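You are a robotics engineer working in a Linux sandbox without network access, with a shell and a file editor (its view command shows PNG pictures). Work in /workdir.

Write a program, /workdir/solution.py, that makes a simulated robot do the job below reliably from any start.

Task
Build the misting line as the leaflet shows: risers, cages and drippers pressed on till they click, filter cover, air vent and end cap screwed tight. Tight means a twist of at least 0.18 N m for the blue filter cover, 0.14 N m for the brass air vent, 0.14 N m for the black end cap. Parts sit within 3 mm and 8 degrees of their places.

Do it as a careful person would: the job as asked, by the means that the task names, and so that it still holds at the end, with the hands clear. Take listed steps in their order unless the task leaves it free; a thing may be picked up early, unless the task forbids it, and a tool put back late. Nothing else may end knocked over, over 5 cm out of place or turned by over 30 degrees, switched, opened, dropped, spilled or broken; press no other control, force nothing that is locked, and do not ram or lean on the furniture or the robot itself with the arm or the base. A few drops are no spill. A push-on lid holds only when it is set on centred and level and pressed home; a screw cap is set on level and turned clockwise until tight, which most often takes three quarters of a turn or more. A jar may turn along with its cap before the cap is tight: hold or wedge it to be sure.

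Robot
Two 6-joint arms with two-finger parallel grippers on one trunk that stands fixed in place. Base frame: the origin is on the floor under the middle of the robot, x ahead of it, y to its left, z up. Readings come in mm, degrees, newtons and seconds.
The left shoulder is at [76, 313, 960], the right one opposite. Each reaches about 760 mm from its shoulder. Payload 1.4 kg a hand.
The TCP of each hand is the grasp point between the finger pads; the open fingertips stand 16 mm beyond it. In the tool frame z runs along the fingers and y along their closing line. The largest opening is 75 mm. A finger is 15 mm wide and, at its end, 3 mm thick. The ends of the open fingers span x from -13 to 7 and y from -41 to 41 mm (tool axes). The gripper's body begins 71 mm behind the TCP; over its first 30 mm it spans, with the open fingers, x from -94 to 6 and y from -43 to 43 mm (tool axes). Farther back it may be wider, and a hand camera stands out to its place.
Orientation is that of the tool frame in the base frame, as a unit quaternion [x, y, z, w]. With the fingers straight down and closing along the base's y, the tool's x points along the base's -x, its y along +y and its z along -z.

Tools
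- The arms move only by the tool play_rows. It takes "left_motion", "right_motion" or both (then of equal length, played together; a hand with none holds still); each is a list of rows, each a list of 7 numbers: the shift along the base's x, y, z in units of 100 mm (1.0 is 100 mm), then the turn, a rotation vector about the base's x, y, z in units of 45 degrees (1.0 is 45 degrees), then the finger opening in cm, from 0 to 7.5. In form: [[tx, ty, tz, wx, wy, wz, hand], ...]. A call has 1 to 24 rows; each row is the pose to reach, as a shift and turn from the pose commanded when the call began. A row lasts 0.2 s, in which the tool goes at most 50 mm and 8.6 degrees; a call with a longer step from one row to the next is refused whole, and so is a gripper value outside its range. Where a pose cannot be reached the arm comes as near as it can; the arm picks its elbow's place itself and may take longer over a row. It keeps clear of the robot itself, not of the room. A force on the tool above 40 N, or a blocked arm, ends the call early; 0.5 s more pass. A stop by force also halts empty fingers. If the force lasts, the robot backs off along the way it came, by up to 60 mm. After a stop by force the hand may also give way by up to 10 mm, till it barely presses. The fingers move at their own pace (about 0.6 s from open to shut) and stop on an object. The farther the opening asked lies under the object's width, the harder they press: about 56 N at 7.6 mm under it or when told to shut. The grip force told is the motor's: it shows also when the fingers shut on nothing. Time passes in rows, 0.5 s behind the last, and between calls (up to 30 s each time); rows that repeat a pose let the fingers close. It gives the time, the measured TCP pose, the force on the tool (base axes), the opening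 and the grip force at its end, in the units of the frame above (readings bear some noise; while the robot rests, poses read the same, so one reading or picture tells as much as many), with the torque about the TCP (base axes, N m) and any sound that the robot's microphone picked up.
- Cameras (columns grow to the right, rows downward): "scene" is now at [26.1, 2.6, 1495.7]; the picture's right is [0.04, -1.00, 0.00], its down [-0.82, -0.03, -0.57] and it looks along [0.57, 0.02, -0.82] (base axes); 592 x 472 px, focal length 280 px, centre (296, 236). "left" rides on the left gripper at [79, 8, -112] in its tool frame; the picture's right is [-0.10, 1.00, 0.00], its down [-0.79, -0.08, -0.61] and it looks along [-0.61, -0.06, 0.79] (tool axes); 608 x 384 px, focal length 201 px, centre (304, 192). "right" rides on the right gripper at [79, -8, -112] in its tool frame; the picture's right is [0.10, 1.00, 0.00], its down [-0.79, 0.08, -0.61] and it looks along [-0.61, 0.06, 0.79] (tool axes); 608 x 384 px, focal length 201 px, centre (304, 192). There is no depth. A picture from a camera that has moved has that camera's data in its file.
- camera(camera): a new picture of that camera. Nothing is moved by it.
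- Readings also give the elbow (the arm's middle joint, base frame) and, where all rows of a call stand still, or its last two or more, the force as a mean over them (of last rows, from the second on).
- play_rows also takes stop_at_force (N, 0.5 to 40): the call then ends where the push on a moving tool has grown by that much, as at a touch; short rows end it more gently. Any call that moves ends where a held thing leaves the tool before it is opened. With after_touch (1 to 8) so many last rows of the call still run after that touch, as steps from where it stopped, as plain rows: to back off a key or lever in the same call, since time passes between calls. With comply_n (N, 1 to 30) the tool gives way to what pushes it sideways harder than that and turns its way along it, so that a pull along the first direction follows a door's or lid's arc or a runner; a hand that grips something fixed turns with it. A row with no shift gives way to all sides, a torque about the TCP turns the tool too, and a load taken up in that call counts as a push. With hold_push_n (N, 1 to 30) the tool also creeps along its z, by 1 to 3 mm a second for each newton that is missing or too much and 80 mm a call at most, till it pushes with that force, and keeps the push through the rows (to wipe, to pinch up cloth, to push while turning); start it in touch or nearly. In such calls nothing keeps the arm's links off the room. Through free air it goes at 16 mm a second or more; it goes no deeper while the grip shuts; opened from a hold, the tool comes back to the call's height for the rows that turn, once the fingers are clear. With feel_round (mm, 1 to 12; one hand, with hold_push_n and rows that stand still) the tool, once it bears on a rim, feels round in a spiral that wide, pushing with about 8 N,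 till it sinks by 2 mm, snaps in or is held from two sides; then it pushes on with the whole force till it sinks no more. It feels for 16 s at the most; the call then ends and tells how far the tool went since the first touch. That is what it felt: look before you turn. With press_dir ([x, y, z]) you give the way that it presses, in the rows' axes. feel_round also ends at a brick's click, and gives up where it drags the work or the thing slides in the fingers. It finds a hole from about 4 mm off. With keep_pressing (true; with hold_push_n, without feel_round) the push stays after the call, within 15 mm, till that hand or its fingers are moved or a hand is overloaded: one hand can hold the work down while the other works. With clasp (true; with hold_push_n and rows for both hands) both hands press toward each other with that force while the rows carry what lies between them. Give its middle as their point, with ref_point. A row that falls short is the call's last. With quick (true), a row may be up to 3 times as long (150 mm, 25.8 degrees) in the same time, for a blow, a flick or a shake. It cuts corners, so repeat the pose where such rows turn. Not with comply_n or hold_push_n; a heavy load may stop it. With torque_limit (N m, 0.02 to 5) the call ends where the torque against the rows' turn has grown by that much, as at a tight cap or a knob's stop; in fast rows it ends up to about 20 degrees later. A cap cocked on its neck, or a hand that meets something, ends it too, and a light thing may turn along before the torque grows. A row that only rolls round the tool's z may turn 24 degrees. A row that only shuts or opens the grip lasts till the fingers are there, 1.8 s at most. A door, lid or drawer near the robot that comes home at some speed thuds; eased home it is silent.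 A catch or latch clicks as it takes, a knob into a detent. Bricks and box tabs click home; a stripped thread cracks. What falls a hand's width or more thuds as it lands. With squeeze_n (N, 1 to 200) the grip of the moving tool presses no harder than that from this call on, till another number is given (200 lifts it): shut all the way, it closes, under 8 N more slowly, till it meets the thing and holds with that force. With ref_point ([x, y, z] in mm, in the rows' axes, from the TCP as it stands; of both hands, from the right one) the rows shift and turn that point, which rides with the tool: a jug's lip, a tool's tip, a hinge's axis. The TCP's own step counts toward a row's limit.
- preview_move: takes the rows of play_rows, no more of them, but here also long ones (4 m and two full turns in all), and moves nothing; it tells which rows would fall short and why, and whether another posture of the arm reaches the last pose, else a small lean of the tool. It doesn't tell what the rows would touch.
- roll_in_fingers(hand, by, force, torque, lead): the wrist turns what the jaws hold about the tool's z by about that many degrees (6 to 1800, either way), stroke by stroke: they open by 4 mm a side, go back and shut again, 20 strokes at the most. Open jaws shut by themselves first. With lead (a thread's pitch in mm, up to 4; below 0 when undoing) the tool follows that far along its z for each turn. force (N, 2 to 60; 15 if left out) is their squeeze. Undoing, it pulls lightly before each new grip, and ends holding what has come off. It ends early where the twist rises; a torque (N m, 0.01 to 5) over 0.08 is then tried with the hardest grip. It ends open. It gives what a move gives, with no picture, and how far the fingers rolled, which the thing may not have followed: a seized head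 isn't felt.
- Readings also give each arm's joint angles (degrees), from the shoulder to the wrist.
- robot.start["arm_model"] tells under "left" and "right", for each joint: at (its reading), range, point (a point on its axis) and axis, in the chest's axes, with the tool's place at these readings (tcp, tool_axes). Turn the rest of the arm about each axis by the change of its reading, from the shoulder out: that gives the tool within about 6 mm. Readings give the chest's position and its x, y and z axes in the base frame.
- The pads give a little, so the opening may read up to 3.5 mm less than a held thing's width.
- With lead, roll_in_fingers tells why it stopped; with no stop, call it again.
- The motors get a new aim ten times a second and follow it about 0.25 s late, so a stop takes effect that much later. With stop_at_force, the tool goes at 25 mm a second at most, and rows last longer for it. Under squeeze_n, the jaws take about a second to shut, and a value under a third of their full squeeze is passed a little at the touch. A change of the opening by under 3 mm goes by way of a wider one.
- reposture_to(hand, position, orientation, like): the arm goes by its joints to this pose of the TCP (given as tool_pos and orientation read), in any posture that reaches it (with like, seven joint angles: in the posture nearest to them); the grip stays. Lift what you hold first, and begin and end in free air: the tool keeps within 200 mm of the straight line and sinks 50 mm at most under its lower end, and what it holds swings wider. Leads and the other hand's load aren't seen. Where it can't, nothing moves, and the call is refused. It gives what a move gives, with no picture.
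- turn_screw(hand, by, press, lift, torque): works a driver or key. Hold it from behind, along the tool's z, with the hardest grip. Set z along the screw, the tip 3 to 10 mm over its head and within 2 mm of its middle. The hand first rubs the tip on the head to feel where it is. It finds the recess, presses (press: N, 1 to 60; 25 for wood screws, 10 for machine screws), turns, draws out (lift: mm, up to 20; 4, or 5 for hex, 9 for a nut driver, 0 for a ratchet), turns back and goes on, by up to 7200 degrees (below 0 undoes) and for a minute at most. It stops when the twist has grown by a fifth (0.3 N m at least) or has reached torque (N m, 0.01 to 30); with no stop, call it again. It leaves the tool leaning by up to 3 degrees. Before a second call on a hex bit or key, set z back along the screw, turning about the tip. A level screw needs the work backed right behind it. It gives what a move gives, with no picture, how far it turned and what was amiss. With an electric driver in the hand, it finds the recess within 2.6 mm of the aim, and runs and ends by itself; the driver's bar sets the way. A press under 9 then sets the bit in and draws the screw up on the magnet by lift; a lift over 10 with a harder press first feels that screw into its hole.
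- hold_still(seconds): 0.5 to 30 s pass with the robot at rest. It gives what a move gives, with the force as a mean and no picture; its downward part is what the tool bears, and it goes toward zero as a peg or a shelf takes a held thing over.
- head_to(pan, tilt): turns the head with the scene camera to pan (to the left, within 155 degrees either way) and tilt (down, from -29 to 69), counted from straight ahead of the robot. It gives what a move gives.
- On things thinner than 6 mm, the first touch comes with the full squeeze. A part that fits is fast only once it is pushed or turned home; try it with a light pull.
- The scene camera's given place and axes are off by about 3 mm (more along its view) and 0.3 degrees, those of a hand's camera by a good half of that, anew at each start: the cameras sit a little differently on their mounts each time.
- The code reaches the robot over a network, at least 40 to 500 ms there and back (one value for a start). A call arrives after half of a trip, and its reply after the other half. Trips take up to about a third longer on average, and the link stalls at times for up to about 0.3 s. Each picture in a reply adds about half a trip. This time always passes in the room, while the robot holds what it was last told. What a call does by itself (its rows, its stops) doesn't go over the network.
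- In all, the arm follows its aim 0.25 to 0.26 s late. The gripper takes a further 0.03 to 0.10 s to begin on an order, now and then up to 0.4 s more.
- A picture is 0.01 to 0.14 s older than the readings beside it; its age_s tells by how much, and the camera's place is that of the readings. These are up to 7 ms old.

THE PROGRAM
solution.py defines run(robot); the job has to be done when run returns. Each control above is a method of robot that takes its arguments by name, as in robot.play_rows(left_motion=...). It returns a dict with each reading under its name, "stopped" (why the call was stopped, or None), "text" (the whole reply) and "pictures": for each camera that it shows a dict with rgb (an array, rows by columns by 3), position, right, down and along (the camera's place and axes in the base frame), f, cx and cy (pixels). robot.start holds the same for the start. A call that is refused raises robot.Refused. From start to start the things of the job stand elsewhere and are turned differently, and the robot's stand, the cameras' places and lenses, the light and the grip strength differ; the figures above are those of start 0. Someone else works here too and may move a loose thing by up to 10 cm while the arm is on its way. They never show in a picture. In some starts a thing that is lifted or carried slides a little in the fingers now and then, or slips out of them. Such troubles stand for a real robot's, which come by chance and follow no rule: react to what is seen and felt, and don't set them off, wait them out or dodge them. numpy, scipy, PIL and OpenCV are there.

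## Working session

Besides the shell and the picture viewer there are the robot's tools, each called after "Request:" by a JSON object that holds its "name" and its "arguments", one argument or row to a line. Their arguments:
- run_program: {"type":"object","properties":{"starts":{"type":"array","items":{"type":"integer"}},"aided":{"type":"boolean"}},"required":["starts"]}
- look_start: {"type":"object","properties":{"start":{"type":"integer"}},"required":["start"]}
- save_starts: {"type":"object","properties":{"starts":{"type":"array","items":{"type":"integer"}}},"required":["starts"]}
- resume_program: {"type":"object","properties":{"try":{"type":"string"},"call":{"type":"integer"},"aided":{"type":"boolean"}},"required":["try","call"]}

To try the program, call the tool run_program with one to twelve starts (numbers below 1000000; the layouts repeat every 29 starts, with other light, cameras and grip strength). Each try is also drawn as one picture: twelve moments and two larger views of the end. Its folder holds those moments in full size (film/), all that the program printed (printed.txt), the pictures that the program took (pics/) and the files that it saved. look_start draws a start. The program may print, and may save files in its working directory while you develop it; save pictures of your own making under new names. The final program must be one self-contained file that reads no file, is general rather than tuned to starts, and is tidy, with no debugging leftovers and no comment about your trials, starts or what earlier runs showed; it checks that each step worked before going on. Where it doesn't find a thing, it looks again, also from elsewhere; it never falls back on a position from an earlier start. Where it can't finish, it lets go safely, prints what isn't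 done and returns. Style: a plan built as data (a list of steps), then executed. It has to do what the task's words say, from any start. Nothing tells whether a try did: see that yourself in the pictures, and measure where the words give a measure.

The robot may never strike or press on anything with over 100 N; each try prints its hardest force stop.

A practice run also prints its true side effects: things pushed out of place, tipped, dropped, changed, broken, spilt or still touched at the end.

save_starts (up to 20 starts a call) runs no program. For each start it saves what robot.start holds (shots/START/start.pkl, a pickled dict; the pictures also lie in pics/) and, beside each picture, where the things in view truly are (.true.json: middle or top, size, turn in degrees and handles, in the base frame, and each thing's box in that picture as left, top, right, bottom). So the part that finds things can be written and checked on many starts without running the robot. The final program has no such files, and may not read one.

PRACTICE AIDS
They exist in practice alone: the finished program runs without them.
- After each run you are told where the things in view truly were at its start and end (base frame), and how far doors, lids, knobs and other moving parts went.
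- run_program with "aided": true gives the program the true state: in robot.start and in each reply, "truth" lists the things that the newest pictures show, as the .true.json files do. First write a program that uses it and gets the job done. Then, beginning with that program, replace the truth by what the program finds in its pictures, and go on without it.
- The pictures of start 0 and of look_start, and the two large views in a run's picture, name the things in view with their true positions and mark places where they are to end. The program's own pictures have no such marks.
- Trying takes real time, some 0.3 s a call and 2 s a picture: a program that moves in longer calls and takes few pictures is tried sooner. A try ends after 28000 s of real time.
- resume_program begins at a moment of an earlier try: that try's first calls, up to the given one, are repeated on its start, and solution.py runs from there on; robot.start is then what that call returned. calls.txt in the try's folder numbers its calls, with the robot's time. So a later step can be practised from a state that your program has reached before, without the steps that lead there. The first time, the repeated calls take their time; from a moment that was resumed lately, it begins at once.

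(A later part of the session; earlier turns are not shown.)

```bash
cd /workdir && sed -n 1,420p solution.py
```

```text
"""Builds the misting line of the leaflet.

The program keeps a model of the table: every part as a simple solid, and the
errors of both arms and all cameras.  A Kalman filter corrects it with the
outlines in each picture.  PLAN, at the end, lists the steps.
Lengths are in mm, angles in radians unless a name says otherwise.
"""
import copy
import functools
import itertools
from collections import namedtuple

import cv2
import numpy as np
from scipy.optimize import minimize
from scipy.spatial import ConvexHull
from scipy.spatial.transform import Rotation

DEG = np.pi / 180
UP = np.array([0.0, 0.0, 1.0])
OVER = np.diag([1.0, -1.0, -1.0])       # upside down
TABLE = 740.0


# ---------------------------------------------------------------- poses

def unit(v):
    v = np.asarray(v, float)
    return v / np.maximum(np.linalg.norm(v, axis=-1, keepdims=True), 1e-9)


def skew(v):
    return np.array([[0, -v[2], v[1]], [v[2], 0, -v[0]], [-v[1], v[0], 0]])


def rot(v):
    angle = np.sqrt(np.dot(v, v)) + 1e-12
    k = skew(v) / angle
    return np.eye(3) + np.sin(angle) * k + (1 - np.cos(angle)) * k @ k


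def turn_of(R):
    return Rotation.from_matrix(R).as_rotvec()


def aiming(a, b):
    """The shortest rotation that takes direction a to direction b."""
    axis = np.cross(a, b)
    return rot(unit(axis) * np.arctan2(np.linalg.norm(axis), np.dot(a, b)))


def pose(t=(0, 0, 0), R=np.eye(3)):
    T = np.eye(4)
    T[:3, :3], T[:3, 3] = R, t
    return T


def inverse(T):
    return pose(-T[:3, 3] @ T[:3, :3], T[:3, :3].T)


def carry(T, points):
    return np.asarray(points, float) @ T[:3, :3].T + T[:3, 3]


def raised(T, height):
    return pose(UP * height) @ T


def adjoint(T):
    R = T[:3, :3]
    return np.block([[R, skew(T[:3, 3]) @ R], [0 * R, R]])


def gap(A, B):
    """Shift and turn that lead from pose A to pose B."""
    return np.r_[B[:3, 3] - A[:3, 3], turn_of(B[:3, :3] @ A[:3, :3].T)]


def moved(T, step):
    return pose(T[:3, 3] + step[:3], rot(step[3:]) @ T[:3, :3])


def swung(T, point, angle):
    """The pose turned about the plumb line through a point."""
    return pose(point, rot(UP * angle)) @ pose(-point) @ T


def tool_axes(heading, tilt, cant=0.0):
    """Fingers leaning by tilt from straight down: toward the heading and closing level, or cant to its left."""
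    return rot(UP * (heading + cant)) @ rot([0, -tilt, 0]) @ rot(-UP * cant) @ np.diag([-1.0, 1.0, -1.0])


def heading_of(T):
    return np.arctan2(-T[0, 1], T[1, 1])


def spread(level, height, lean, yaw=0.0):
    """The covariance of a pose, from deviations in mm and degrees."""
    return np.diag([level, level, height, lean * DEG, lean * DEG, yaw * DEG]) ** 2


# ---------------------------------------------------------------- solids

VAGUE = (np.nan,) * 3       # the colour of what hides things but has no usable outline


class Lathe:
    """A solid of revolution; its profile (r, z[, colour]) runs out, up and in."""

    sky = 0.28      # how much brighter its top is than its sides

    def __init__(self, colour, profile, at=(0, 0, 0), R=np.eye(3)):
        self.at, self.R, self.tone = np.array(at, float), R, colour
        self.r, self.z = np.array([p[:2] for p in profile], float).T
        self.colours = np.array([p[2] if p[2:] else colour for p in profile[1:]], float)
        self.dr, self.dz = np.diff(self.r), np.diff(self.z)
        self.middle = self.at + R[:, 2] * (self.z.min() + self.z.max()) / 2
        self.size = np.hypot(self.r.max(), np.ptp(self.z) / 2)
        self.corners = np.vstack([self.circle(r, z, 12)[0] for r, z in zip(self.r, self.z)]) @ R.T + at

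    @staticmethod
    def circle(r, z, count):
        a = np.arange(count) * 2 * np.pi / count
        return np.c_[r * np.cos(a), r * np.sin(a), z + 0 * a], np.c_[-np.sin(a), np.cos(a), 0 * a]

    def hit(self, eye, rays):
        """Distance, colour and normal where each ray meets the solid."""
        o, d = (eye - self.at) @ self.R, rays @ self.R
        r0, z0, flat = self.r[:-1], self.z[:-1], self.dz == 0
        rise, run = np.where(flat, 1, self.dz), np.where(flat, self.dr, 1)
        k, dz = self.dr / rise, d[:, 2:] + 1e-12
        ro, oo = r0 + k * (o[2] - z0), o[:2] @ o[:2]
        dd, od = (d[:, :2] ** 2).sum(1)[:, None], (d[:, :2] @ o[:2])[:, None]
        a, b = dd - (k * dz) ** 2 + 1e-12, od - ro * k * dz
        root = b * b - a * (oo - ro * ro)
        t = np.where(flat, (z0 - o[2]) / dz, (-b - np.sign(rise) * np.sqrt(np.abs(root))) / a)
        f = np.where(flat, (np.sqrt(np.abs(oo + t * (2 * od + t * dd))) - r0) / run, (o[2] + t * dz - z0) / rise)
        t = np.where((f >= 0) & (f <= 1) & (t > 1) & (flat | (root > 0)), t, np.inf)
        face, t = t.argmin(1), t.min(1)
        out = unit(o[:2] + np.minimum(t, 1e4)[:, None] * d[:, :2])
        return t, self.colours[face], unit(np.c_[out * self.dz[face, None], -self.dr[face]]) @ self.R.T

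    def outline(self, eye, step):
        """Points and tangents of the rims and of the flanks as seen from eye."""
        e = (eye - self.at) @ self.R
        lines = [self.circle(r, z, int(min(2 * np.pi * r / step, 90)))
                 for r, z in zip(self.r, self.z) if r > step]
        for r, z, dr, dz in zip(self.r, self.z, self.dr, self.dz):
            count = int(min(dz / step + 0.3, 40))
            cosine = (r + dr / dz * (e[2] - z)) / np.hypot(e[0], e[1]) if count > 0 else 1
            if abs(cosine) < 1:
                for a in np.arctan2(e[1], e[0]) + np.arccos(cosine) * np.array([1, -1]):
                    out = np.array([np.cos(a), np.sin(a), 0])
                    lines.append(segment(r * out + z * UP, dr * out + dz * UP, count))
        return [(points @ self.R.T + self.at, along @ self.R.T) for points, along in lines]

    def distance(self, points):
        p = (points - self.at) @ self.R
        wall = self.dz > 0
        out = np.hypot(p[:, :1], p[:, 1:2]) - np.maximum(self.r[:-1], self.r[1:])[wall]
        beyond = np.maximum(self.z[:-1][wall] - p[:, 2:], p[:, 2:] - self.z[1:][wall])
        return np.where((out > 0) & (beyond > 0), np.hypot(out, beyond), np.maximum(out, beyond)).min(1)


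class Block:
    """A convex solid, given by its corners."""

    sky = 0.28

    def __init__(self, colour, corners):
        self.corners, self.tone = np.array(corners, float), colour
        self.planes = np.unique(ConvexHull(self.corners).equations.round(5), axis=0)
        on = np.abs(self.corners @ self.planes[:, :3].T + self.planes[:, 3]) < 0.01
        self.edges = [(a, b - a) for (a, i), (b, j) in itertools.combinations(zip(self.corners, on), 2)
                      if (i & j).sum() >= 2]
        self.middle = (self.corners.min(0) + self.corners.max(0)) / 2
        self.size = np.linalg.norm(self.corners - self.middle, axis=1).max()

    def hit(self, eye, rays):
        normals = self.planes[:, :3]
        facing = rays @ normals.T + 1e-12
        t = -(normals @ eye + self.planes[:, 3]) / facing
        enter = np.where(facing < 0, t, -np.inf)
        first = enter.max(1)
        first[(first > np.where(facing > 0, t, np.inf).min(1)) | (first < 1)] = np.inf
        return first, np.tile(np.array(self.tone, float), (len(rays), 1)), normals[enter.argmax(1)]

    def outline(self, eye, step):
        return [segment(start, run, int(min(np.linalg.norm(run) / step + 0.7, 50))) for start, run in self.edges]

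    def distance(self, points):
        return (points @ self.planes[:, :3].T + self.planes[:, 3]).max(1)


def segment(start, run, count):
    return start + (np.arange(count)[:, None] + 0.5) / max(count, 1) * run, np.tile(unit(run), (count, 1))


def box(colour, xs, ys, zs):
    return Block(colour, list(itertools.product(xs, ys, zs)))


def rod(colour, start, end, radius):
    run = np.subtract(end, start)
    length = np.linalg.norm(run)
    return Lathe(colour, [(0, 0), (radius, 0), (radius, length), (0, length)], start, aiming(UP, unit(run)))


def lit(piece, sky):
    piece = copy.copy(piece)
    piece.sky = sky
    return piece


def shade(colour, factor=0.3):
    return tuple(factor * c for c in colour)


# ---------------------------------------------------------------- the kit

RED, GREEN, BLUE, YELLOW = (185, 62, 55), (62, 135, 62), (62, 98, 172), (215, 180, 55)
ORANGE, BRASS, WOOD, NAVY = (215, 120, 52), (190, 138, 35), (185, 148, 98), (72, 102, 155)
WHITE, GREY, DARK, BLACK = (245, 243, 240), (140, 144, 148), (82, 85, 88), (58, 58, 58)
PINE, PAPER, TABLE_TOP = (160, 131, 92), (215, 212, 196), (150, 141, 124)

# Distance of each socket from the filter, along the line.
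FILTER, VENT, END = 0, 72, 400
GREEN_PORT, YELLOW_PORT, BLUE_PORT, RED_PORTS = 130, 190, 250, (303, 345)


def riser(colour):
    return [Lathe(colour, [(0, 0), (3.7, 0), (4.75, 1.5), (4.75, 13.8), (9.5, 13.8), (9.5, 19), (6.75, 19),
                           (6.75, 75.1), (14.7, 75.1), (14.7, 78.2), (10.9, 78.2), (10.9, 87.7), (7.15, 87.7),
                           (7.15, 78, shade(colour)), (0, 78, shade(colour))])]


def cap(colour, bore, depth, outside):
    return Lathe(colour, [(0, depth), (bore, depth, shade(colour, 0.4)), (bore, 0, shade(colour, 0.5))] + outside)


def manifold():
    def neck(x, body, shoulder, thread, top, bore):
        return Lathe(DARK, [(0, 11.4), (body, 11.4), (body, shoulder), (thread, shoulder), (thread, top), (bore, top),
                            (bore, 45, shade(DARK)), (0, 45, shade(DARK))], (x, 0, 0))

    pieces = [box(shade(WOOD, 0.93), (-59.5, 439.5), (-42.1, 42.1), (0, 11.4)),
              rod(shade(DARK, 0.85), (0, 0, 30), (END, 0, 30), 12), rod(ORANGE, (-52, 0, 30), (0, 0, 30), 8.1),
              neck(FILTER, 26.8, 55.8, 19.7, 72, 13.5), neck(VENT, 12.9, 52, 7.05, 63.1, 4.3),
              neck(END, 16.65, 52, 10.65, 63.9, 7.8)]
    pieces += [box(WHITE, (x - 5, x + 5), (-16.8, 16.8), (11.4, 42.6)) for x in (101, 278)]
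    for x, colour in zip((GREEN_PORT, YELLOW_PORT, BLUE_PORT) + RED_PORTS, (GREEN, YELLOW, BLUE, RED, RED)):
        pieces.append(rod(DARK, (x - 13, 0, 30), (x + 13, 0, 30), 14.35))
        pieces.append(Lathe(colour, [(0, 30), (10.4, 30), (10.4, 62), (5.3, 62), (5.3, 48, shade(colour)),
                                     (0, 48, shade(colour))], (x, 0, 0)))
    return pieces


SHAPES = {
    "manifold": manifold(),
    "leaflet": [Block(PAPER, [(x, y, z) for x in (-210, 210) for y, z in ((-96, 0), (97, 0), (49, 265))])],
    "riser block": [lit(box(PINE, (-110, 110), (-22.5, 22.5), (0, 20)), 0.57)],
    "nozzle block": [lit(box(PINE, (-65, 65), (-22.5, 22.5), (0, 20)), 0.57)],
    "seal stand": [Lathe(WOOD, [(0, 0), (24.5, 0), (24.5, 15.7), (18.9, 15.7, shade(WOOD, 0.4)),
                                (18.9, 19, shade(WOOD, 0.5)), (0, 19)])],
    "seal": [Lathe((175, 70, 58), [(22, 0.4), (27.15, 0.4), (27.15, 3.9), (22, 3.9), (22, 0.4, shade(RED))])],
    "screen": [Lathe(WHITE, [(8.85, 0.5), (12.55, 0.5), (12.55, 7.2), (11.5, 7.2), (11.5, 63, (135, 133, 125)),
                             (12.55, 63), (12.55, 69.9), (8.85, 69.9), (8.85, 0.5, shade(WHITE))])],
    "cover": [cap(NAVY, 20.5, 70, [(27.4, 0), (27.4, 19), (25.5, 19), (24.5, 69.1), (20, 78),
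                                   (0, 78, shade(NAVY, 1.2))])],
    "end cap": [cap(BLACK, 11, 13, [(16.7, 0), (16.7, 16.9), (0, 16.9, shade(BLACK, 1.2))])],
    "vent": [cap(BRASS, 7.5, 13, [(13.45, 0), (13.45, 13.2), (12.5, 13.2), (12.5, 33.6), (5, 38), (5, 43.9),
                                  (0, 43.9)])],
    "dripper": [Lathe(RED, [(0, 0), (3.7, 0), (4.75, 1.5), (4.75, 14.4), (11.9, 14.4), (11.9, 26.3), (3.1, 26.3),
                            (2.3, 35.6, BLACK), (0, 35.6, BLACK)])],
    "green riser": riser(GREEN),
    "yellow riser": riser(YELLOW),
    "blue riser": riser(BLUE),
    "nozzle": [Lathe(ORANGE, [(0, 0), (5.5, 0), (7, 2), (7, 10.2), (8.1, 10.2), (8.1, 20), (2.45, 20),
                              (2.45, 26.3), (1.3, 28.1), (0, 28.1)])],
    "spinner": [Lathe(WHITE, [(3.05, 0), (7.6, 0), (7.6, 10.1, shade(WHITE, 0.76)), (3.05, 10.1),
                              (3.05, 0, shade(WHITE))])],
    "cage": [Lathe(shade(GREY, 0.9), [(11.5, 0), (14.5, 0), (14.5, 8.7), (11.5, 8.7), (11.5, 0, shade(GREY, 0.45))]),
             Lathe(GREY, [(0, 32.8), (14.65, 32.8, shade(GREY, 0.55)), (14.65, 41), (12.4, 42.7, shade(GREY, 1.15)),
                          (0, 42.7, shade(GREY, 1.15))])],
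}

# The parts that come in holders, each with the place of its foot there, and those that stand on the table.
PACKED = {"riser block": [("yellow riser", -90, 6), ("blue riser", -45, 6), ("green riser", 0, 6),
                          ("dripper", 45, 6), ("dripper", 90, 6)],
          "nozzle block": [("nozzle", x, 14) for x in (-43.3, 0, 43.3)],
          "seal stand": [("seal", 0, 15.7)]}
LOOSE = ["cover", "vent", "screen"] + ["cage"] * 3 + ["end cap"] + ["spinner"] * 3
REVERSIBLE = ("seal", "screen", "spinner")
YAWS = {"manifold": range(-130, -49, 3), "leaflet": range(-130, -49, 4), "riser block": range(0, 360, 6),
        "nozzle block": range(0, 180, 7)}


# How each part is held: the height on it of the pinch between the fingertips, and its width there.
GRIPS = {"seal": (1.5, 54.3), "screen": (60, 25), "cover": (48, 50), "end cap": (7, 33.4), "vent": (24, 24.8),
         "dripper": (20, 23.7), "green riser": (85, 21.7), "yellow riser": (85, 21.7), "blue riser": (85, 21.7),
         "nozzle": (15.2, 16.2), "spinner": (5.2, 15.3), "cage": (35, 29.4)}
PINCH = np.array([2.5, 0, 13])      # in the tool's frame


def height_of(kind):
    return max(piece.corners[:, 2].max() for piece in SHAPES[kind])


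def hand_shape(width):
    """The two fingers, and the rest of the hand that its camera sees, in the tool's frame."""
    def slab(colour, side, rows):
        return Block(colour, [(x, side * (width / 2 + y), z) for z, far, outer in rows
                              for x in (6.2, far) for y in (0.155 - 0.049 * z, outer)])

    fingers = [slab(BLACK, side, rows) for side in (1, -1) for rows in (
        [(15, -1.9, 2.85), (8, -11.7, 4.05), (-5, -24.3, 6.3), (-12, -30, 7.5)], [(-12, -30, 7.5), (-44, -56, 20.7)])]
    rest = [slab(VAGUE, side, [(-43, -60, 22), (-71, -94, 33)]) for side in (1, -1)]
    rest += [box(VAGUE, (-94, 9), (-46, 46), (-102, -57)), rod(VAGUE, (-44, 0, -240), (-44, 0, -100), 33)]
    return fingers, rest


@functools.lru_cache(maxsize=None)
def hand_points(width, lens_y):
    """Points on the edges and faces of the whole hand, to test it for room."""
    fingers, rest = hand_shape(width)
    backs = [Block(VAGUE, [(x, side * (width / 2 + y), z) for x, z, outer in ((-7, 15, 3), (-21, 0, 6), (-94, -56, 26))
                           for y in (2, outer)] + [(6, side * (width / 2 + 2), -56)]) for side in (1, -1)]
    lens = Block(VAGUE, [(x, lens_y + side * y, z) for side in (1, -1)
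                         for x, y, z in ((68, 25, -118), (88, 10, -104), (103, 6, -123), (85, 25, -138))])
    blocks = fingers + backs + rest[:3] + [lens, box(VAGUE, (-15, 75), (-18, 18), (-129, -117))]
    lines = [(block.corners, None) for block in blocks]
    for block in blocks:
        lines += block.outline(None, 4 if block in fingers else 10)
    return np.vstack([points for points, _ in lines] + [rest[3].corners])


# ---------------------------------------------------------------- pictures

CHANNELS = np.array([[0.577, 0.577, 0.577], [1.2, 0, -1.2], [-0.7, 1.4, -0.7]], np.float32)

# The stretches of outline that a picture should show of one body: place, normal, the colour step
# across it, which side the body lies on, and how the place follows a small move of the body.
Outline = namedtuple("Outline", "uv normal step side slope")
Fit = namedtuple("Fit", "score twist info pull")
FINGERS = (0, 1)    # the numbers of the hands' fingers among the solids


def picture_pose(picture):
    u, _, v = np.linalg.svd(np.c_[picture["right"], picture["down"], picture["along"]])
    return pose(picture["position"], u @ v)


class View:
    """A picture, with its colours balanced on the table's top."""

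    def __init__(self, picture, camera):
        self.camera, self.pose, self.f = camera, camera.pose, picture["f"]
        self.centre = np.array([picture["cx"], picture["cy"]]) - 0.5
        self.corner = np.array(picture["rgb"].shape[1::-1]) - 1
        self.rgb = self.balanced(np.asarray(picture["rgb"], np.float32))
        self.light = cv2.GaussianBlur((self.rgb / 255) ** 2.2, (0, 0), 0.6)
        self.slopes, self.solids = {}, []

    def balanced(self, rgb):
        tone = np.log((rgb[2::4, 2::4] + 1) / TABLE_TOP)
        rays = self.rays(np.argwhere(tone[..., 0] < np.inf)[:, ::-1] * 4 + 2).reshape(tone.shape)
        floor = self.pose[:3, 3] + rays * (TABLE - self.pose[2, 3]) / np.minimum(rays[..., 2:], -0.01)
        table = (np.abs(floor[..., :2] - [550, 0]) < [200, 500]).all(2)
        gain = np.zeros(3)
        for tint, bright in ((0.35, 0.55), (0.15, 0.4), (0.09, 0.35)):
            plain = table & (np.ptp(tone - gain, axis=2) < tint) & (np.abs((tone - gain).mean(2)) < bright)
            gain = np.median(tone[plain], axis=0) if plain.sum() > 60 else gain
        near = cv2.GaussianBlur(np.dstack([(tone - gain) * plain[..., None], plain]), (0, 0), 5)
        gain = gain + near[..., :3] / (near[..., 3:] + 0.03)
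        return rgb * cv2.resize(np.exp(-gain).astype(np.float32), rgb.shape[1::-1])

    def project(self, points):
        c = (points - self.pose[:3, 3]) @ self.pose[:3, :3]
        return c[..., :2] / np.maximum(c[..., 2:], 1) * self.f + self.centre, c[..., 2]

    def shows(self, points):
        uv, ahead = self.project(points)
        return (ahead > 20).all() and (uv > 0).all() and (uv < self.corner).all()

    def rays(self, uv):
        return unit(np.c_[(uv - self.centre) / self.f, np.ones(len(uv))]) @ self.pose[:3, :3].T

    def slope(self, points, T):
        """Pixels that points move by, for a small shift and turn of the frame T."""
        c = carry(inverse(self.pose), points)
        lens = np.concatenate([np.broadcast_to(np.eye(2), (len(c), 2, 2)), -(c[:, :2] / c[:, 2:])[:, :, None]], 2)
        shift = lens * (self.f / c[:, 2, None, None]) @ self.pose[:3, :3].T @ T[:3, :3]
        return np.concatenate([shift, np.cross(carry(inverse(T), points)[:, None], shift)], 2)

    def match(self, line, uv, reach):
        """Offset along the normal, and quality, of the edge that lies nearest to each place."""
        s = np.arange(-reach - 0.5, reach + 0.6, 0.5)
        at, along = uv[:, None] + s[:, None] * line.normal[:, None], line.normal[:, None, ::-1] * [1, -1]
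        light = sum(cv2.remap(self.light, (at + k * along).astype(np.float32), None, cv2.INTER_CUBIC,
                              borderMode=cv2.BORDER_REPLICATE) for k in (-1, 0, 1))
        light = np.maximum(light / 3, 1e-5)
        seen, wanted = 255 * light ** (1 / 2.2) @ CHANNELS.T, line.step @ CHANNELS.T
        quality = likeness(seen[:, 2:] - seen[:, :-2], wanted[:, None], 0.12)
        edge = np.einsum("nsc,nc->ns", light[:, 2:] - light[:, :-2], wanted @ CHANNELS / (light.mean(1) + 0.01) ** 0.55)
        peak = (edge[:, 1:-1] >= edge[:, :-2]) & (edge[:, 1:-1] > edge[:, 2:])
        rank = peak * quality[:, 1:-1] * np.exp(-1.4 * (s[2:-2] / reach) ** 2)
        i, j = np.arange(len(uv)), rank.argmax(1) + 1
        a, b, c = edge[i, j - 1], edge[i, j], edge[i, j + 1]
        offset = s[j + 1] + 0.25 * np.clip((a - c) / np.minimum(a - 2 * b + c, -1e-9), -1, 1)
        before, after = light[i, j - 1].mean(1), light[i, j + 3].mean(1)
        bloom = 0.3 * (after - before) / (after + before)       # bright things look larger than they are
        return offset + bloom, quality[i, j] * (rank.max(1) > 0.02)

    def search(self, line, cov, rng, tries=400):
        """The move of a body, within cov, that lays its outline best on the picture's edges."""
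        some = rng.permutation(len(line.uv))[:250]
        uv, normal, wanted = line.uv[some], line.normal[some].astype(np.float32), line.step[some] @ CHANNELS.T
        values, vectors = np.linalg.eigh(cov)
        root = vectors * np.sqrt(np.abs(values))
```

```bash
cd /workdir && sed -n 420,900p solution.py
```

```text
        root = vectors * np.sqrt(np.abs(values))
        slope = (line.slope[some] @ root).reshape(-1, 6).T
        blur = np.sqrt((slope ** 2).sum() / len(uv)) / 2
        best, width = np.zeros((1, 6)), 1.3
        for count in (tries, tries // 2, tries // 3, tries // 4):
            z = np.vstack([best, best[rng.integers(len(best), size=count)] + width * rng.normal(size=(count, 6))])
            x, y = np.clip(uv + 0.5 + (z @ slope).reshape(len(z), -1, 2), 0, self.corner).astype(int).transpose(2, 0, 1)
            both = self.gradients(int(np.clip(blur * width, 1, 4)))[y, x]
            across = both[..., :3] * normal[:, :1] + both[..., 3:] * normal[:, 1:]
            fits = likeness(across, wanted.astype(np.float32), 0.15, np.linalg.norm(both, axis=2))
            best, width = z[np.argsort(0.002 * (z * z).sum(1) - fits.mean(1))[:6]], width * 0.42
        return root @ best[0]

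    def gradients(self, blur):
        if blur not in self.slopes:
            down, right = np.gradient(cv2.GaussianBlur(self.rgb @ CHANNELS.T, (0, 0), blur) * 2 * blur, axis=(0, 1))
            self.slopes[blur] = np.dstack([right, down])
        return self.slopes[blur]

    def settle(self, line, twist, cov):
        """Fits a body's outline from a first guess; also tells how much the picture knows of its pose."""
        rows = np.einsum("nk,nkj->nj", line.normal, line.slope)
        rows = np.c_[rows, 0.15 * line.side, 0.06 * line.normal]    # the whole outline may be swollen or displaced
        prior = np.eye(9)
        prior[:6, :6] = np.linalg.inv(cov + spread(0.02, 0.02, 0.02, 0.02))
        x = np.r_[twist, 0, 0, 0]
        for reach, tolerance in ((2.5, 1.2), (2, 0.7), (1.5, 0.5), (1.5, 0.4)):
            shift = line.slope @ x[:6]
            offset, quality = self.match(line, line.uv + shift, reach)
            offset += (shift * line.normal).sum(1)
            for _ in range(2):
                weight = quality / (1 + ((offset - rows @ x) / tolerance / 1.5) ** 2) ** 2
                weight *= min(1, 120 / (weight.sum() + 1)) / 0.35 ** 2
                info, pull = rows.T * weight @ rows, rows.T * weight @ offset
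                x = np.linalg.solve(info + prior, pull)
        close = np.minimum(quality / 0.5, 1) * np.exp(-((offset - rows @ x) / 0.8) ** 2)
        through = info[:6, 6:] @ np.linalg.inv(info[6:, 6:] + np.eye(3))
        return Fit(close @ contrast(line) / (contrast(line).sum() + 100), x[:6],
                   info[:6, :6] - through @ info[6:, :6], pull[:6] - through @ pull[6:])

    def fit(self, line, cov, rng, enough=0.62):
        best = self.settle(line, np.zeros(6), cov)
        if best.score < enough:
            best = max(best, self.settle(line, self.search(line, cov, rng), cov), key=lambda fit: fit.score)
        return best


def contrast(line):
    return np.minimum(np.linalg.norm(line.step, axis=1), 70)


def likeness(seen, wanted, share, strength=None):
    """0 to 1: how well a colour gradient agrees with the expected step."""
    size = np.linalg.norm(wanted, axis=-1)
    along = np.maximum((seen * wanted).sum(-1) / size, 0)
    strength = np.linalg.norm(seen, axis=-1) if strength is None else strength
    return (along / (strength + 2)) ** 2 * np.tanh(along / (4 + share * size))


def nearness(rgb, colour, luma=0.3, chroma=None):
    """0 to 1 for each pixel: how near it is to the colour."""
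    colour = np.log(np.add(colour, 12, dtype=np.float32))
    d = np.log(rgb + 12) - colour
    mean, chroma = d.mean(-1), chroma or 0.08 + 0.45 * colour.std(-1)
    return np.exp(-0.5 * (((d - mean[..., None]) ** 2).sum(-1) / chroma ** 2 + (mean / luma) ** 2))


def resemblance(rgb, colour):
    """0 to 1 for each pixel: how much more it looks like the colour than like the table."""
    near = nearness(rgb, colour)
    return near / (near + nearness(rgb, TABLE_TOP, 0.25, 0.06) + 0.15)


def cast(solids, eye, rays):
    """Distance, number and colour of the first of the solids, (pieces, pose), that each ray meets."""
    depth = np.where(rays[:, 2] < -0.02, (TABLE - eye[2]) / np.minimum(rays[:, 2], -0.02), 1e4)
    who, rgb = np.full(len(rays), -1), np.tile(np.array(TABLE_TOP, float), (len(rays), 1))
    for number, (pieces, T) in enumerate(solids):
        o, d = carry(inverse(T), eye), rays @ T[:3, :3]
        for piece in pieces:
            to = piece.middle - o
            clear = to @ to - piece.size ** 2
            near = np.flatnonzero(d @ to > (np.sqrt(clear) if clear > 0 else -np.inf))
            if len(near):
                t, colour, normal = piece.hit(o, d[near])
                first = t < depth[near]
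                near = near[first]
                depth[near], who[near] = t[first], number
                rgb[near] = colour[first] * (0.72 + piece.sky * normal[first] @ T[2, :3])[:, None]
    return depth, who, rgb


def outlines(view, solids, numbers):
    """For each numbered solid, the Outline that the view should show, or None."""
    eye, points, tangents, owner = view.pose[:3, 3], [np.zeros((0, 3))], [np.zeros((0, 3))], []
    for number in numbers:
        pieces, T = solids[number]
        o = carry(inverse(T), eye)
        for piece in pieces:
            distance = max(np.linalg.norm(piece.middle - o) - piece.size / 2, 40)
            step = np.clip(piece.size * view.f / distance / 6, 1.2, 3.5) * distance / view.f
            for p, t in piece.outline(o, step):
                points.append(carry(T, p))
                tangents.append(t @ T[:3, :3].T)
                owner += [number] * len(p)
    points, tangents, owner = np.vstack(points), np.vstack(tangents), np.array(owner, int)
    uv, ahead = view.project(points)
    keep = (ahead > 20) & (uv > 4).all(1) & (uv < view.corner - 4).all(1)
    points, tangents, owner, uv = points[keep], tangents[keep], owner[keep], uv[keep]
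    normal = unit(view.project(points + 0.01 * tangents)[0] - uv)[:, ::-1] * [-1, 1]
    across = uv + np.array([-1.6, -0.4, 0.4, 1.6])[:, None, None] * normal
    depth, who, rgb = (a.reshape(4, len(uv), *a.shape[1:]) for a in cast(solids, eye, view.rays(across.reshape(-1, 2))))
    distance, step = np.linalg.norm(points - eye, axis=1), rgb[2] - rgb[1]
    size, crowd = np.linalg.norm(step, axis=1), np.linalg.norm(rgb[[0, 3]] - rgb[[1, 2]], axis=2).max(0)
    side = 1.0 * (who[1] == owner) - (who[2] == owner)
    clean = ((np.abs(depth[1:3].min(0) - distance) < 2 + 0.03 * distance) & (who[1:3] == owner).any(0)
             & (size > np.where(side, 14, 0.33 * np.linalg.norm(rgb[1:3], axis=2).max(0))) & (crowd < 0.45 * size))
    clean &= ~((who[1:3] != owner) & np.isin(who[1:3], FINGERS)).any(0)
    found = []
    for number in numbers:
        k = clean & (owner == number)
        found.append(Outline(uv[k], normal[k], step[k], side[k], view.slope(points[k], solids[number][1]))
                     if k.sum() >= 8 else None)
    return found


# ---------------------------------------------------------------- the model of the table

STANDING, IN_HOLE = spread(3, 0.1, 0.2, 2), spread(0.7, 0.2, 2.5)
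WORK_AREA = np.mgrid[300:930:3, -540:540:3].transpose(1, 2, 0).astype(np.float32)


class Body:
    """A part, holder or camera whose pose, given in its parent's frame, the filter estimates."""

    def __init__(self, world, kind):
        self.world, self.kind, self.pieces = world, kind, SHAPES.get(kind, [])
        self.slot = world.enrol(self, 6)
        self.parent = self.local = self.slack = self.score = self.home = None
        self.misses, self.not_at, self.sure, self.fitted = 0, [], True, False
        self.leeway = 0             # how much less of a likeness will do, after searches in vain
        self.tumbled = False        # it is known, and lies or leans
        self.fallen, self.lost_at = False, np.array([550, 0, TABLE])    # it is missing, and may lie any way

    @property
    def known(self):
        return self.local is not None and (self.parent is None or self.parent.known)

    @property
    def held(self):
        return any(arm.load is self for arm in self.world.arms)

    @property
    def pose(self):
        return self.parent.pose @ self.local if self.parent else self.local

    def put(self, parent, local, doubt, slack=None):
        """Sets the pose anew. The slack is how far it may jump from one picture to the next."""
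        self.parent, self.local, self.slack = parent, local, doubt if slack is None else slack
        self.misses, self.tumbled, self.fallen = 0, False, False
        self.world.cov[self.slot, :] = self.world.cov[:, self.slot] = 0
        self.loosen(doubt)

    def tumble(self, T):
        """Sets the pose, roughly, of a loose part that may stand, lean or lie."""
        at_middle = adjoint(pose(UP * height_of(self.kind) / 2))
        doubt = at_middle @ spread(1.5, 1.5, 4) @ at_middle.T
        self.put(None, T, doubt, 4 * doubt)
        self.tumbled = self.sure = True

    def stand(self):
        """Counts a tumbled part as standing, in its holder or elsewhere, if it is upright."""
        T = self.pose
        if self.kind in REVERSIBLE and T[2, 2] < 0:
            T = T @ pose(UP * height_of(self.kind), OVER)
        if T[2, 2] > np.cos(8 * DEG):
            holder, seat = self.home or (None, None)
            if holder and holder.known and np.linalg.norm(gap(holder.pose @ seat, T)[:3]) < 3.5:
                self.put(holder, seat, IN_HOLE)
            elif T[2, 3] < TABLE + 2.5:
                self.put(None, pose([*T[:2, 3], TABLE]), STANDING)
            else:
                self.put(None, pose(T[:3, 3], aiming(UP, T[:3, 2])), IN_HOLE + spread(1, 1, 0))

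    def footing(self):
        """The pose that a grasp goes by: a part that stands counts as upright, a flat one is taken by its top."""
        T = self.pose if self.tumbled else pose(self.pose[:3, 3])
        return raised(T, max(0, TABLE + 4.5 - carry(T, UP * GRIPS[self.kind][0])[2]))

    def solid(self):
        """Its pieces and its pose. The hand shades a held part; one that lies stands out from its own shadow."""
        sky = -0.2 if self.held else 0.6 if self.tumbled else None
        return [lit(piece, sky) for piece in self.pieces] if sky else self.pieces, self.pose

    def corners(self, T=None):
        return carry(self.pose if T is None else T, np.vstack([piece.corners for piece in self.pieces]))

    def missed(self):
        """Whether the last picture should have shown the body, but showed neither it nor a part in it."""
        best = max(member.score or 0 for member, _ in self.family())
        return self.score is not None and best < (0.25 if self.sure else 0.45)

    def lose(self, fallen=False):
        self.fallen, self.lost_at = fallen or self.tumbled, self.corners().mean(0)
        self.parent = self.local = None
        self.fitted = False

    def loosen(self, doubt):
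        self.world.cov[self.slot, self.slot] += doubt

    def jacobian(self):
        J = self.parent.jacobian() if self.parent else np.zeros((6, len(self.world.cov)))
        J[:, self.slot] += adjoint(self.pose)
        return J

    def nudge(self, step):
        if self.local is not None:
            self.local = self.local @ pose(step[:3], rot(step[3:]))

    def family(self):
        """The body and the parts in it, each with its pose in the body's frame."""
        return [(self, np.eye(4))] + [(part, part.local) for part in self.world.bodies
                                      if part.parent is self and part.local is not None]


def joined(lines, frame):
    """The outlines of several bodies as one, moving with a common frame."""
    lines = [line._replace(slope=line.slope @ adjoint(inverse(body.pose) @ frame)) for body, line in lines]
    return Outline(*map(np.concatenate, zip(*lines)))


class World:
    """Everything the program believes, and the Kalman filter that corrects it."""

    def __init__(self):
        self.cov, self.members, self.arms = np.zeros((0, 0)), [], []
        self.rng = np.random.default_rng(0)
        self.bodies = [Body(self, kind) for kind in ["manifold", "leaflet", *PACKED, *LOOSE]]
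        self.line = self.bodies[0]
        for holder, parts in PACKED.items():
            for kind, x, z in parts:
                part = Body(self, kind)
                part.home = (self.of_kind(holder)[0], pose((x, 0, z)))
                part.put(*part.home, IN_HOLE)
                self.bodies.append(part)

    def enrol(self, member, count):
        self.members.append(member)
        self.cov = np.pad(self.cov, (0, count))
        return slice(len(self.cov) - count, len(self.cov))

    def of_kind(self, kind):
        return [body for body in self.bodies if body.kind == kind]

    def nudge(self, step):
        for member in self.members:
            member.nudge(step[member.slot])

    def solids(self):
        """The bodies that have a pose, and their solids followed by those of the arms."""
        bodies = [arm.fingers for arm in self.arms] + [body for body in self.bodies if body.known]
        return bodies, [body.solid() for body in bodies] + [solid for arm in self.arms for solid in arm.solids()]

    def sights(self, view):
        """Each body that the view should show, its outline, and how the states move it before the camera."""
        bodies, solids = self.solids()
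        own, camera = view.camera.parent, view.camera.jacobian()
        numbers = [i for i, body in enumerate(bodies)
                   if body.kind != "fingers" or body.parent is own and not own.load]
        seen = [(bodies[i], line) for i, line in zip(numbers, outlines(view, solids, numbers)) if line]
        seen.sort(key=lambda pair: (pair[0].kind != "fingers", pair[0].kind == "leaflet", pair[0] is not self.line,
                                    -len(pair[1].uv)))
        return [(body, line, adjoint(inverse(body.pose)) @ (body.jacobian() - camera)) for body, line in seen]

    def align(self, view):
        """A first correction of an unsure camera, from all that stands on the table together."""
        lines = [(body, line) for body, line, _ in self.sights(view)
                 if body.kind != "leaflet" and body.parent not in self.arms]
        if lines:
            whole = joined(lines, self.line.pose)
            H = adjoint(inverse(self.line.pose)) @ (self.line.jacobian() - view.camera.jacobian())
            cov = H @ self.cov @ H.T
            doubt = np.sqrt(np.median(np.einsum("nki,ij,nkj->n", whole.slope, cov, whole.slope)))
            if doubt > 2:
                twist = view.search(whole, cov, self.rng, 2500 if doubt > 5 else 600)
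                return self.cov @ H.T @ np.linalg.solve(cov + 1e-9 * np.eye(6), twist)
        return np.zeros(len(self.cov))

    def observe(self, view):
        """Corrects the model by one picture, and scores every body that it should show."""
        total = self.align(view) if self.line.known else np.zeros(len(self.cov))
        self.nudge(total)
        for _ in range(3):
            view.pose = view.camera.pose
            step, cov, shift = -total, self.cov.copy(), 0
            for body in self.bodies:
                body.score = None
            for body, line, H in self.sights(view):
                mean, doubt = H @ step, H @ cov @ H.T
                fit = view.fit(line, doubt + np.outer(mean, mean), self.rng)
                if body.slack.any() and fit.score < 0.8:
                    wide = doubt + np.outer(mean, mean) + body.slack
                    jump = view.fit(line, wide, self.rng)
                    odds = jump.twist @ np.linalg.solve(wide + 1e-6 * np.eye(6), jump.twist)
                    if jump.score - 0.015 * odds > max(fit.score + 0.1, 0.52):
                        fit, doubt = jump, doubt + body.slack
                        cov[body.slot, body.slot] += body.slack
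                if fit.score < 0.4:
                    body.score = fit.score if contrast(line).sum() > 600 else None
                    continue
                body.score = fit.score
                pull, gain = fit.pull - fit.info @ mean, np.linalg.inv(np.eye(6) + fit.info @ doubt)
                gain = cov @ H.T @ gain
                step = step + gain @ pull
                cov -= gain @ fit.info @ H @ cov
                shift = max(shift, np.abs(line.slope @ fit.twist).mean())
            self.nudge(step)
            total += step
            if shift < 0.8:
                break
        self.cov, view.pose, view.solids = (cov + cov.T) / 2, view.camera.pose, self.solids()[1]
        for body in self.bodies:
            if body.score is not None and not self.line.missed():
                body.misses = body.misses + 1 if body.missed() else 0

    def proposals(self, view, body):
        """The best few free places on the table where the picture has the colours of the body."""
        painted = np.zeros_like(view.rgb) + np.float32(TABLE_TOP)
        for pieces, T in self.solids()[1]:
            for piece in pieces:
                uv, ahead = view.project(carry(T, piece.corners))
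                if (ahead > 5).sum() > 2:
                    hull = cv2.convexHull(np.clip(uv[ahead > 5], -9000, 9000).round().astype(np.int32))
                    cv2.fillConvexPoly(painted, hull, VAGUE if piece.tone == PAPER else piece.tone)
        corners = body.corners(np.eye(4))
        size, middle = np.ptp(corners, axis=0).max(), (corners.min(0) + corners.max(0)) / 2
        stride, centre = 1 if size < 100 else 2, [550, 0, TABLE]
        grid, maps, found = WORK_AREA[::stride, ::stride], {}, []
        floor = carry(inverse(view.pose), np.dstack([grid, 0 * grid[..., 0] + TABLE])).astype(np.float32)
        allowed = np.ones(grid.shape[:2], bool)
        if self.line.known and body.kind != "leaflet":
            place = carry(inverse(self.line.pose), np.dstack([grid, 0 * allowed]))
            allowed = (np.abs(place[..., 0] - 200) < 400) & (place[..., 1] < 220)
        for spot in () if view.camera.parent else body.not_at:      # where the head's camera was misled before
            allowed &= np.linalg.norm(grid - spot, axis=2) > 12
        for R in (rot(UP * yaw * DEG) for yaw in YAWS.get(body.kind, [0])):
            lift = UP * -(corners @ R.T)[:, 2].min() - (R @ middle) * [1, 1, 0]
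            score = np.zeros(grid.shape[:2], np.float32)
            for point, colour, weight in self.sample(body, pose(lift + centre, R), view.pose[:3, 3]):
                if colour not in maps:
                    free = np.nan_to_num(1 - resemblance(painted, colour) / 0.87)
                    maps[colour] = (resemblance(view.rgb, colour) * free + 0.15 * (1 - free)).astype(np.float32)
                c = floor + np.float32((point - centre) @ view.pose[:3, :3])
                uv = c[..., :2] / np.maximum(c[..., 2:], 1) * np.float32(view.f) + np.float32(view.centre)
                score += weight * cv2.remap(maps[colour], uv, None, cv2.INTER_LINEAR)
            score -= 0.7 * cv2.GaussianBlur(score, (0, 0), min(size, 90) / 3 / stride)
            peaks = (score == cv2.dilate(score, np.ones((9, 9)))) & (score > 0.12) & allowed
            found += [(s, pose(lift + [*xy, TABLE], R)) for s, xy in zip(score[peaks], grid[peaks])]
        found.sort(key=lambda pair: -pair[0])
        inside = middle + (corners[::3] - middle) * 0.7
        free = ((s, T) for s, T in found if self.room(carry(T, inside), floor=False).min() > -2
                and (body.kind not in PACKED or view.shows(carry(T, corners))))
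        return list(itertools.islice(free, 6))

    def sample(self, body, T, eye):
        """Some points of the body and its parts that the eye sees, with their colours and weights."""
        solids, points, tones = [(member.pieces, T @ local) for member, local in body.family()], [], []
        pieces = [(number, piece, at) for number, (pieces, at) in enumerate(solids) for piece in pieces]
        for number, piece, at in pieces:
            mix = self.rng.dirichlet([0.6 / len(piece.corners) ** 0.5] * len(piece.corners), 150)
            rays = unit(carry(at, mix @ piece.corners) - eye)
            depth, who, rgb = cast([solids[number]], eye, rays)
            own = (who == 0) & (np.abs(np.log(rgb / piece.tone)).max(1) < 0.3)
            points += list((eye + rays * depth[:, None])[own][:max(36 // len(pieces), 2)])
            tones += [piece.tone] * (len(points) - len(tones))
        return [(point, tone, 1 / tones.count(tone) / len(set(tones))) for point, tone in zip(points, tones)]

    def trial(self, view, body, doubt):
        """Moves a body, with the parts in it, onto the nearest outline that fits. Gives the score."""
        members, score = [member for member, _ in body.family()], 0
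        for _ in range(2):
            bodies, solids = self.solids()
            lines = outlines(view, solids, [bodies.index(member) for member in members])
            if any(lines):
                whole = joined([pair for pair in zip(members, lines) if pair[1]], body.pose)
                fit = view.fit(whole, doubt, self.rng, 0.85)
                body.nudge(fit.twist)
                score = fit.score
        return score

    def find_at_home(self, view, part):
        """Tells whether a missing part is in its holder."""
        if part.home and part.home[0].known:
            part.put(*part.home, IN_HOLE)
            part.sure = self.trial(view, part, 2 * IN_HOLE) > 0.55
            if not part.sure:
                part.lose()
        return part.known

    def find(self, view, body):
        """Looks for one upright body, whose place isn't sure, all over a picture. Tells whether it was found."""
        before, body.parent, body.local = (body.parent, body.local), None, None
        best = ((0.9 if body.kind in YAWS else 1.22 if view.camera.parent else 1.12) - body.leeway, None)
        for colour, body.local in self.proposals(view, body):
            score = self.trial(view, body, STANDING * (9 if body.kind == "leaflet" else 1.7))
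            if score > 0.5 and score + colour > best[0]:
                best = (score + colour, body.local)
        body.parent, body.local = before
        if best[1] is not None and not (body.known and np.linalg.norm(gap(body.pose, best[1])[:3]) < 5):
            body.put(None, best[1], STANDING, STANDING * (body is not self.line))
        body.sure = best[1] is not None and (body.kind in YAWS or view.camera.parent is not None)
        return best[1] is not None

    def could_rest(self, part, T):
        """Whether a part at that pose stands, lies, or has something to lean on."""
        return not 0.3 < abs(T[2, 2]) < 0.95 or self.room(part.corners(T), [part], floor=False).min() < 15

    def room(self, points, ignore=(), floor=True):
        """Each point's distance, up to 30, from the table and from all bodies but the ignored ones."""
        least = np.minimum(points[:, 2] - TABLE, 30) if floor else np.full(len(points), 30.0)
        low, high = points.min(0), points.max(0)
        for body in self.bodies:
            if body.known and body not in ignore:
                T = body.pose
                for piece in body.pieces:
                    middle, reach = carry(T, piece.middle), (piece.size + 30) ** 2
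                    if ((middle - np.clip(middle, low, high)) ** 2).sum() < reach:
                        near = np.flatnonzero(((points - middle) ** 2).sum(1) < reach)
                        if len(near):
                            least[near] = np.minimum(least[near], piece.distance(carry(inverse(T), points[near])))
        return least


# ---------------------------------------------------------------- parts that have fallen

AXES = [aiming(UP, [np.sqrt(1 - z * z) * np.cos(2.4 * n), np.sqrt(1 - z * z) * np.sin(2.4 * n), z])
        for n, z in enumerate(np.linspace(0.999, -0.999, 70))]
BACKGROUND = 950        # what lies farther ahead may have any colour


def side_view(kind):
    """The area of a part as seen from the side, and the height of that area's middle."""
    areas = np.concatenate([np.maximum(p.dz, 0) * (p.r[1:] + p.r[:-1]) for p in SHAPES[kind]])
    return areas.sum(), np.average(np.concatenate([p.z[:-1] + p.dz / 2 for p in SHAPES[kind]]), weights=areas)


class Patch:
    """Some pixels of a picture, with how well the model explains them while a part is missing from it."""

    def __init__(self, view, part, low, high, stride):
        low, high = np.clip([low, high], 0, view.corner).astype(int)
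        uv = np.mgrid[low[0]:high[0] + 1:stride, low[1]:high[1] + 1:stride].reshape(2, -1).T
        self.part, self.eye, self.rays, self.rgb = part, view.pose[:3, 3], view.rays(uv), view.rgb[uv[:, 1], uv[:, 0]]
        self.depth, who, colour = cast(view.solids, self.eye, self.rays)
        self.explained = np.where(who < 0, nearness(self.rgb, TABLE_TOP, 0.45, 0.07), nearness(self.rgb, colour, 0.45))
        alike = nearness(self.rgb, shade(part.pieces[0].tone, 0.85), 0.4)
        background = self.eye[0] + self.rays[:, 0] * self.depth > BACKGROUND
        self.explained = np.maximum(np.nan_to_num(self.explained, nan=1), alike * background)
        self.angle = (stride / view.f) ** 2 * (self.rays @ view.pose[:3, 2]) ** 3       # solid angle of each pixel
        self.evidence = np.maximum(alike - self.explained - 0.15, 0) * self.angle

    @classmethod
    def around(cls, view, part, point, radius):
        uv, ahead = view.project(point)
        reach = radius * view.f / ahead
        return cls(view, part, uv - reach, uv + reach, max(int(reach / 25), 1))

    def votes(self, points, radius):
        """For each point, the width of what looks like the part around it."""
        some, to = self.evidence > 0, points - self.eye
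        far = (to ** 2).sum(1)
        return np.sqrt(np.exp(((to @ self.rays[some].T) ** 2 - far[:, None]) / radius ** 2) @ self.evidence[some] * far)

    def gain(self, T):
        """The area that the part would explain better at this pose, and the area that it would show."""
        depth, who, colour = cast([(self.part.pieces, T)], self.eye, self.rays)
        shown = (who == 0) & (depth < self.depth + 3)
        area = self.angle[shown] * np.sum((carry(T, UP * height_of(self.part.kind) / 2) - self.eye) ** 2)
        return np.array([area @ (nearness(self.rgb[shown], colour[shown], 0.4) - self.explained[shown]), area.sum()])
```

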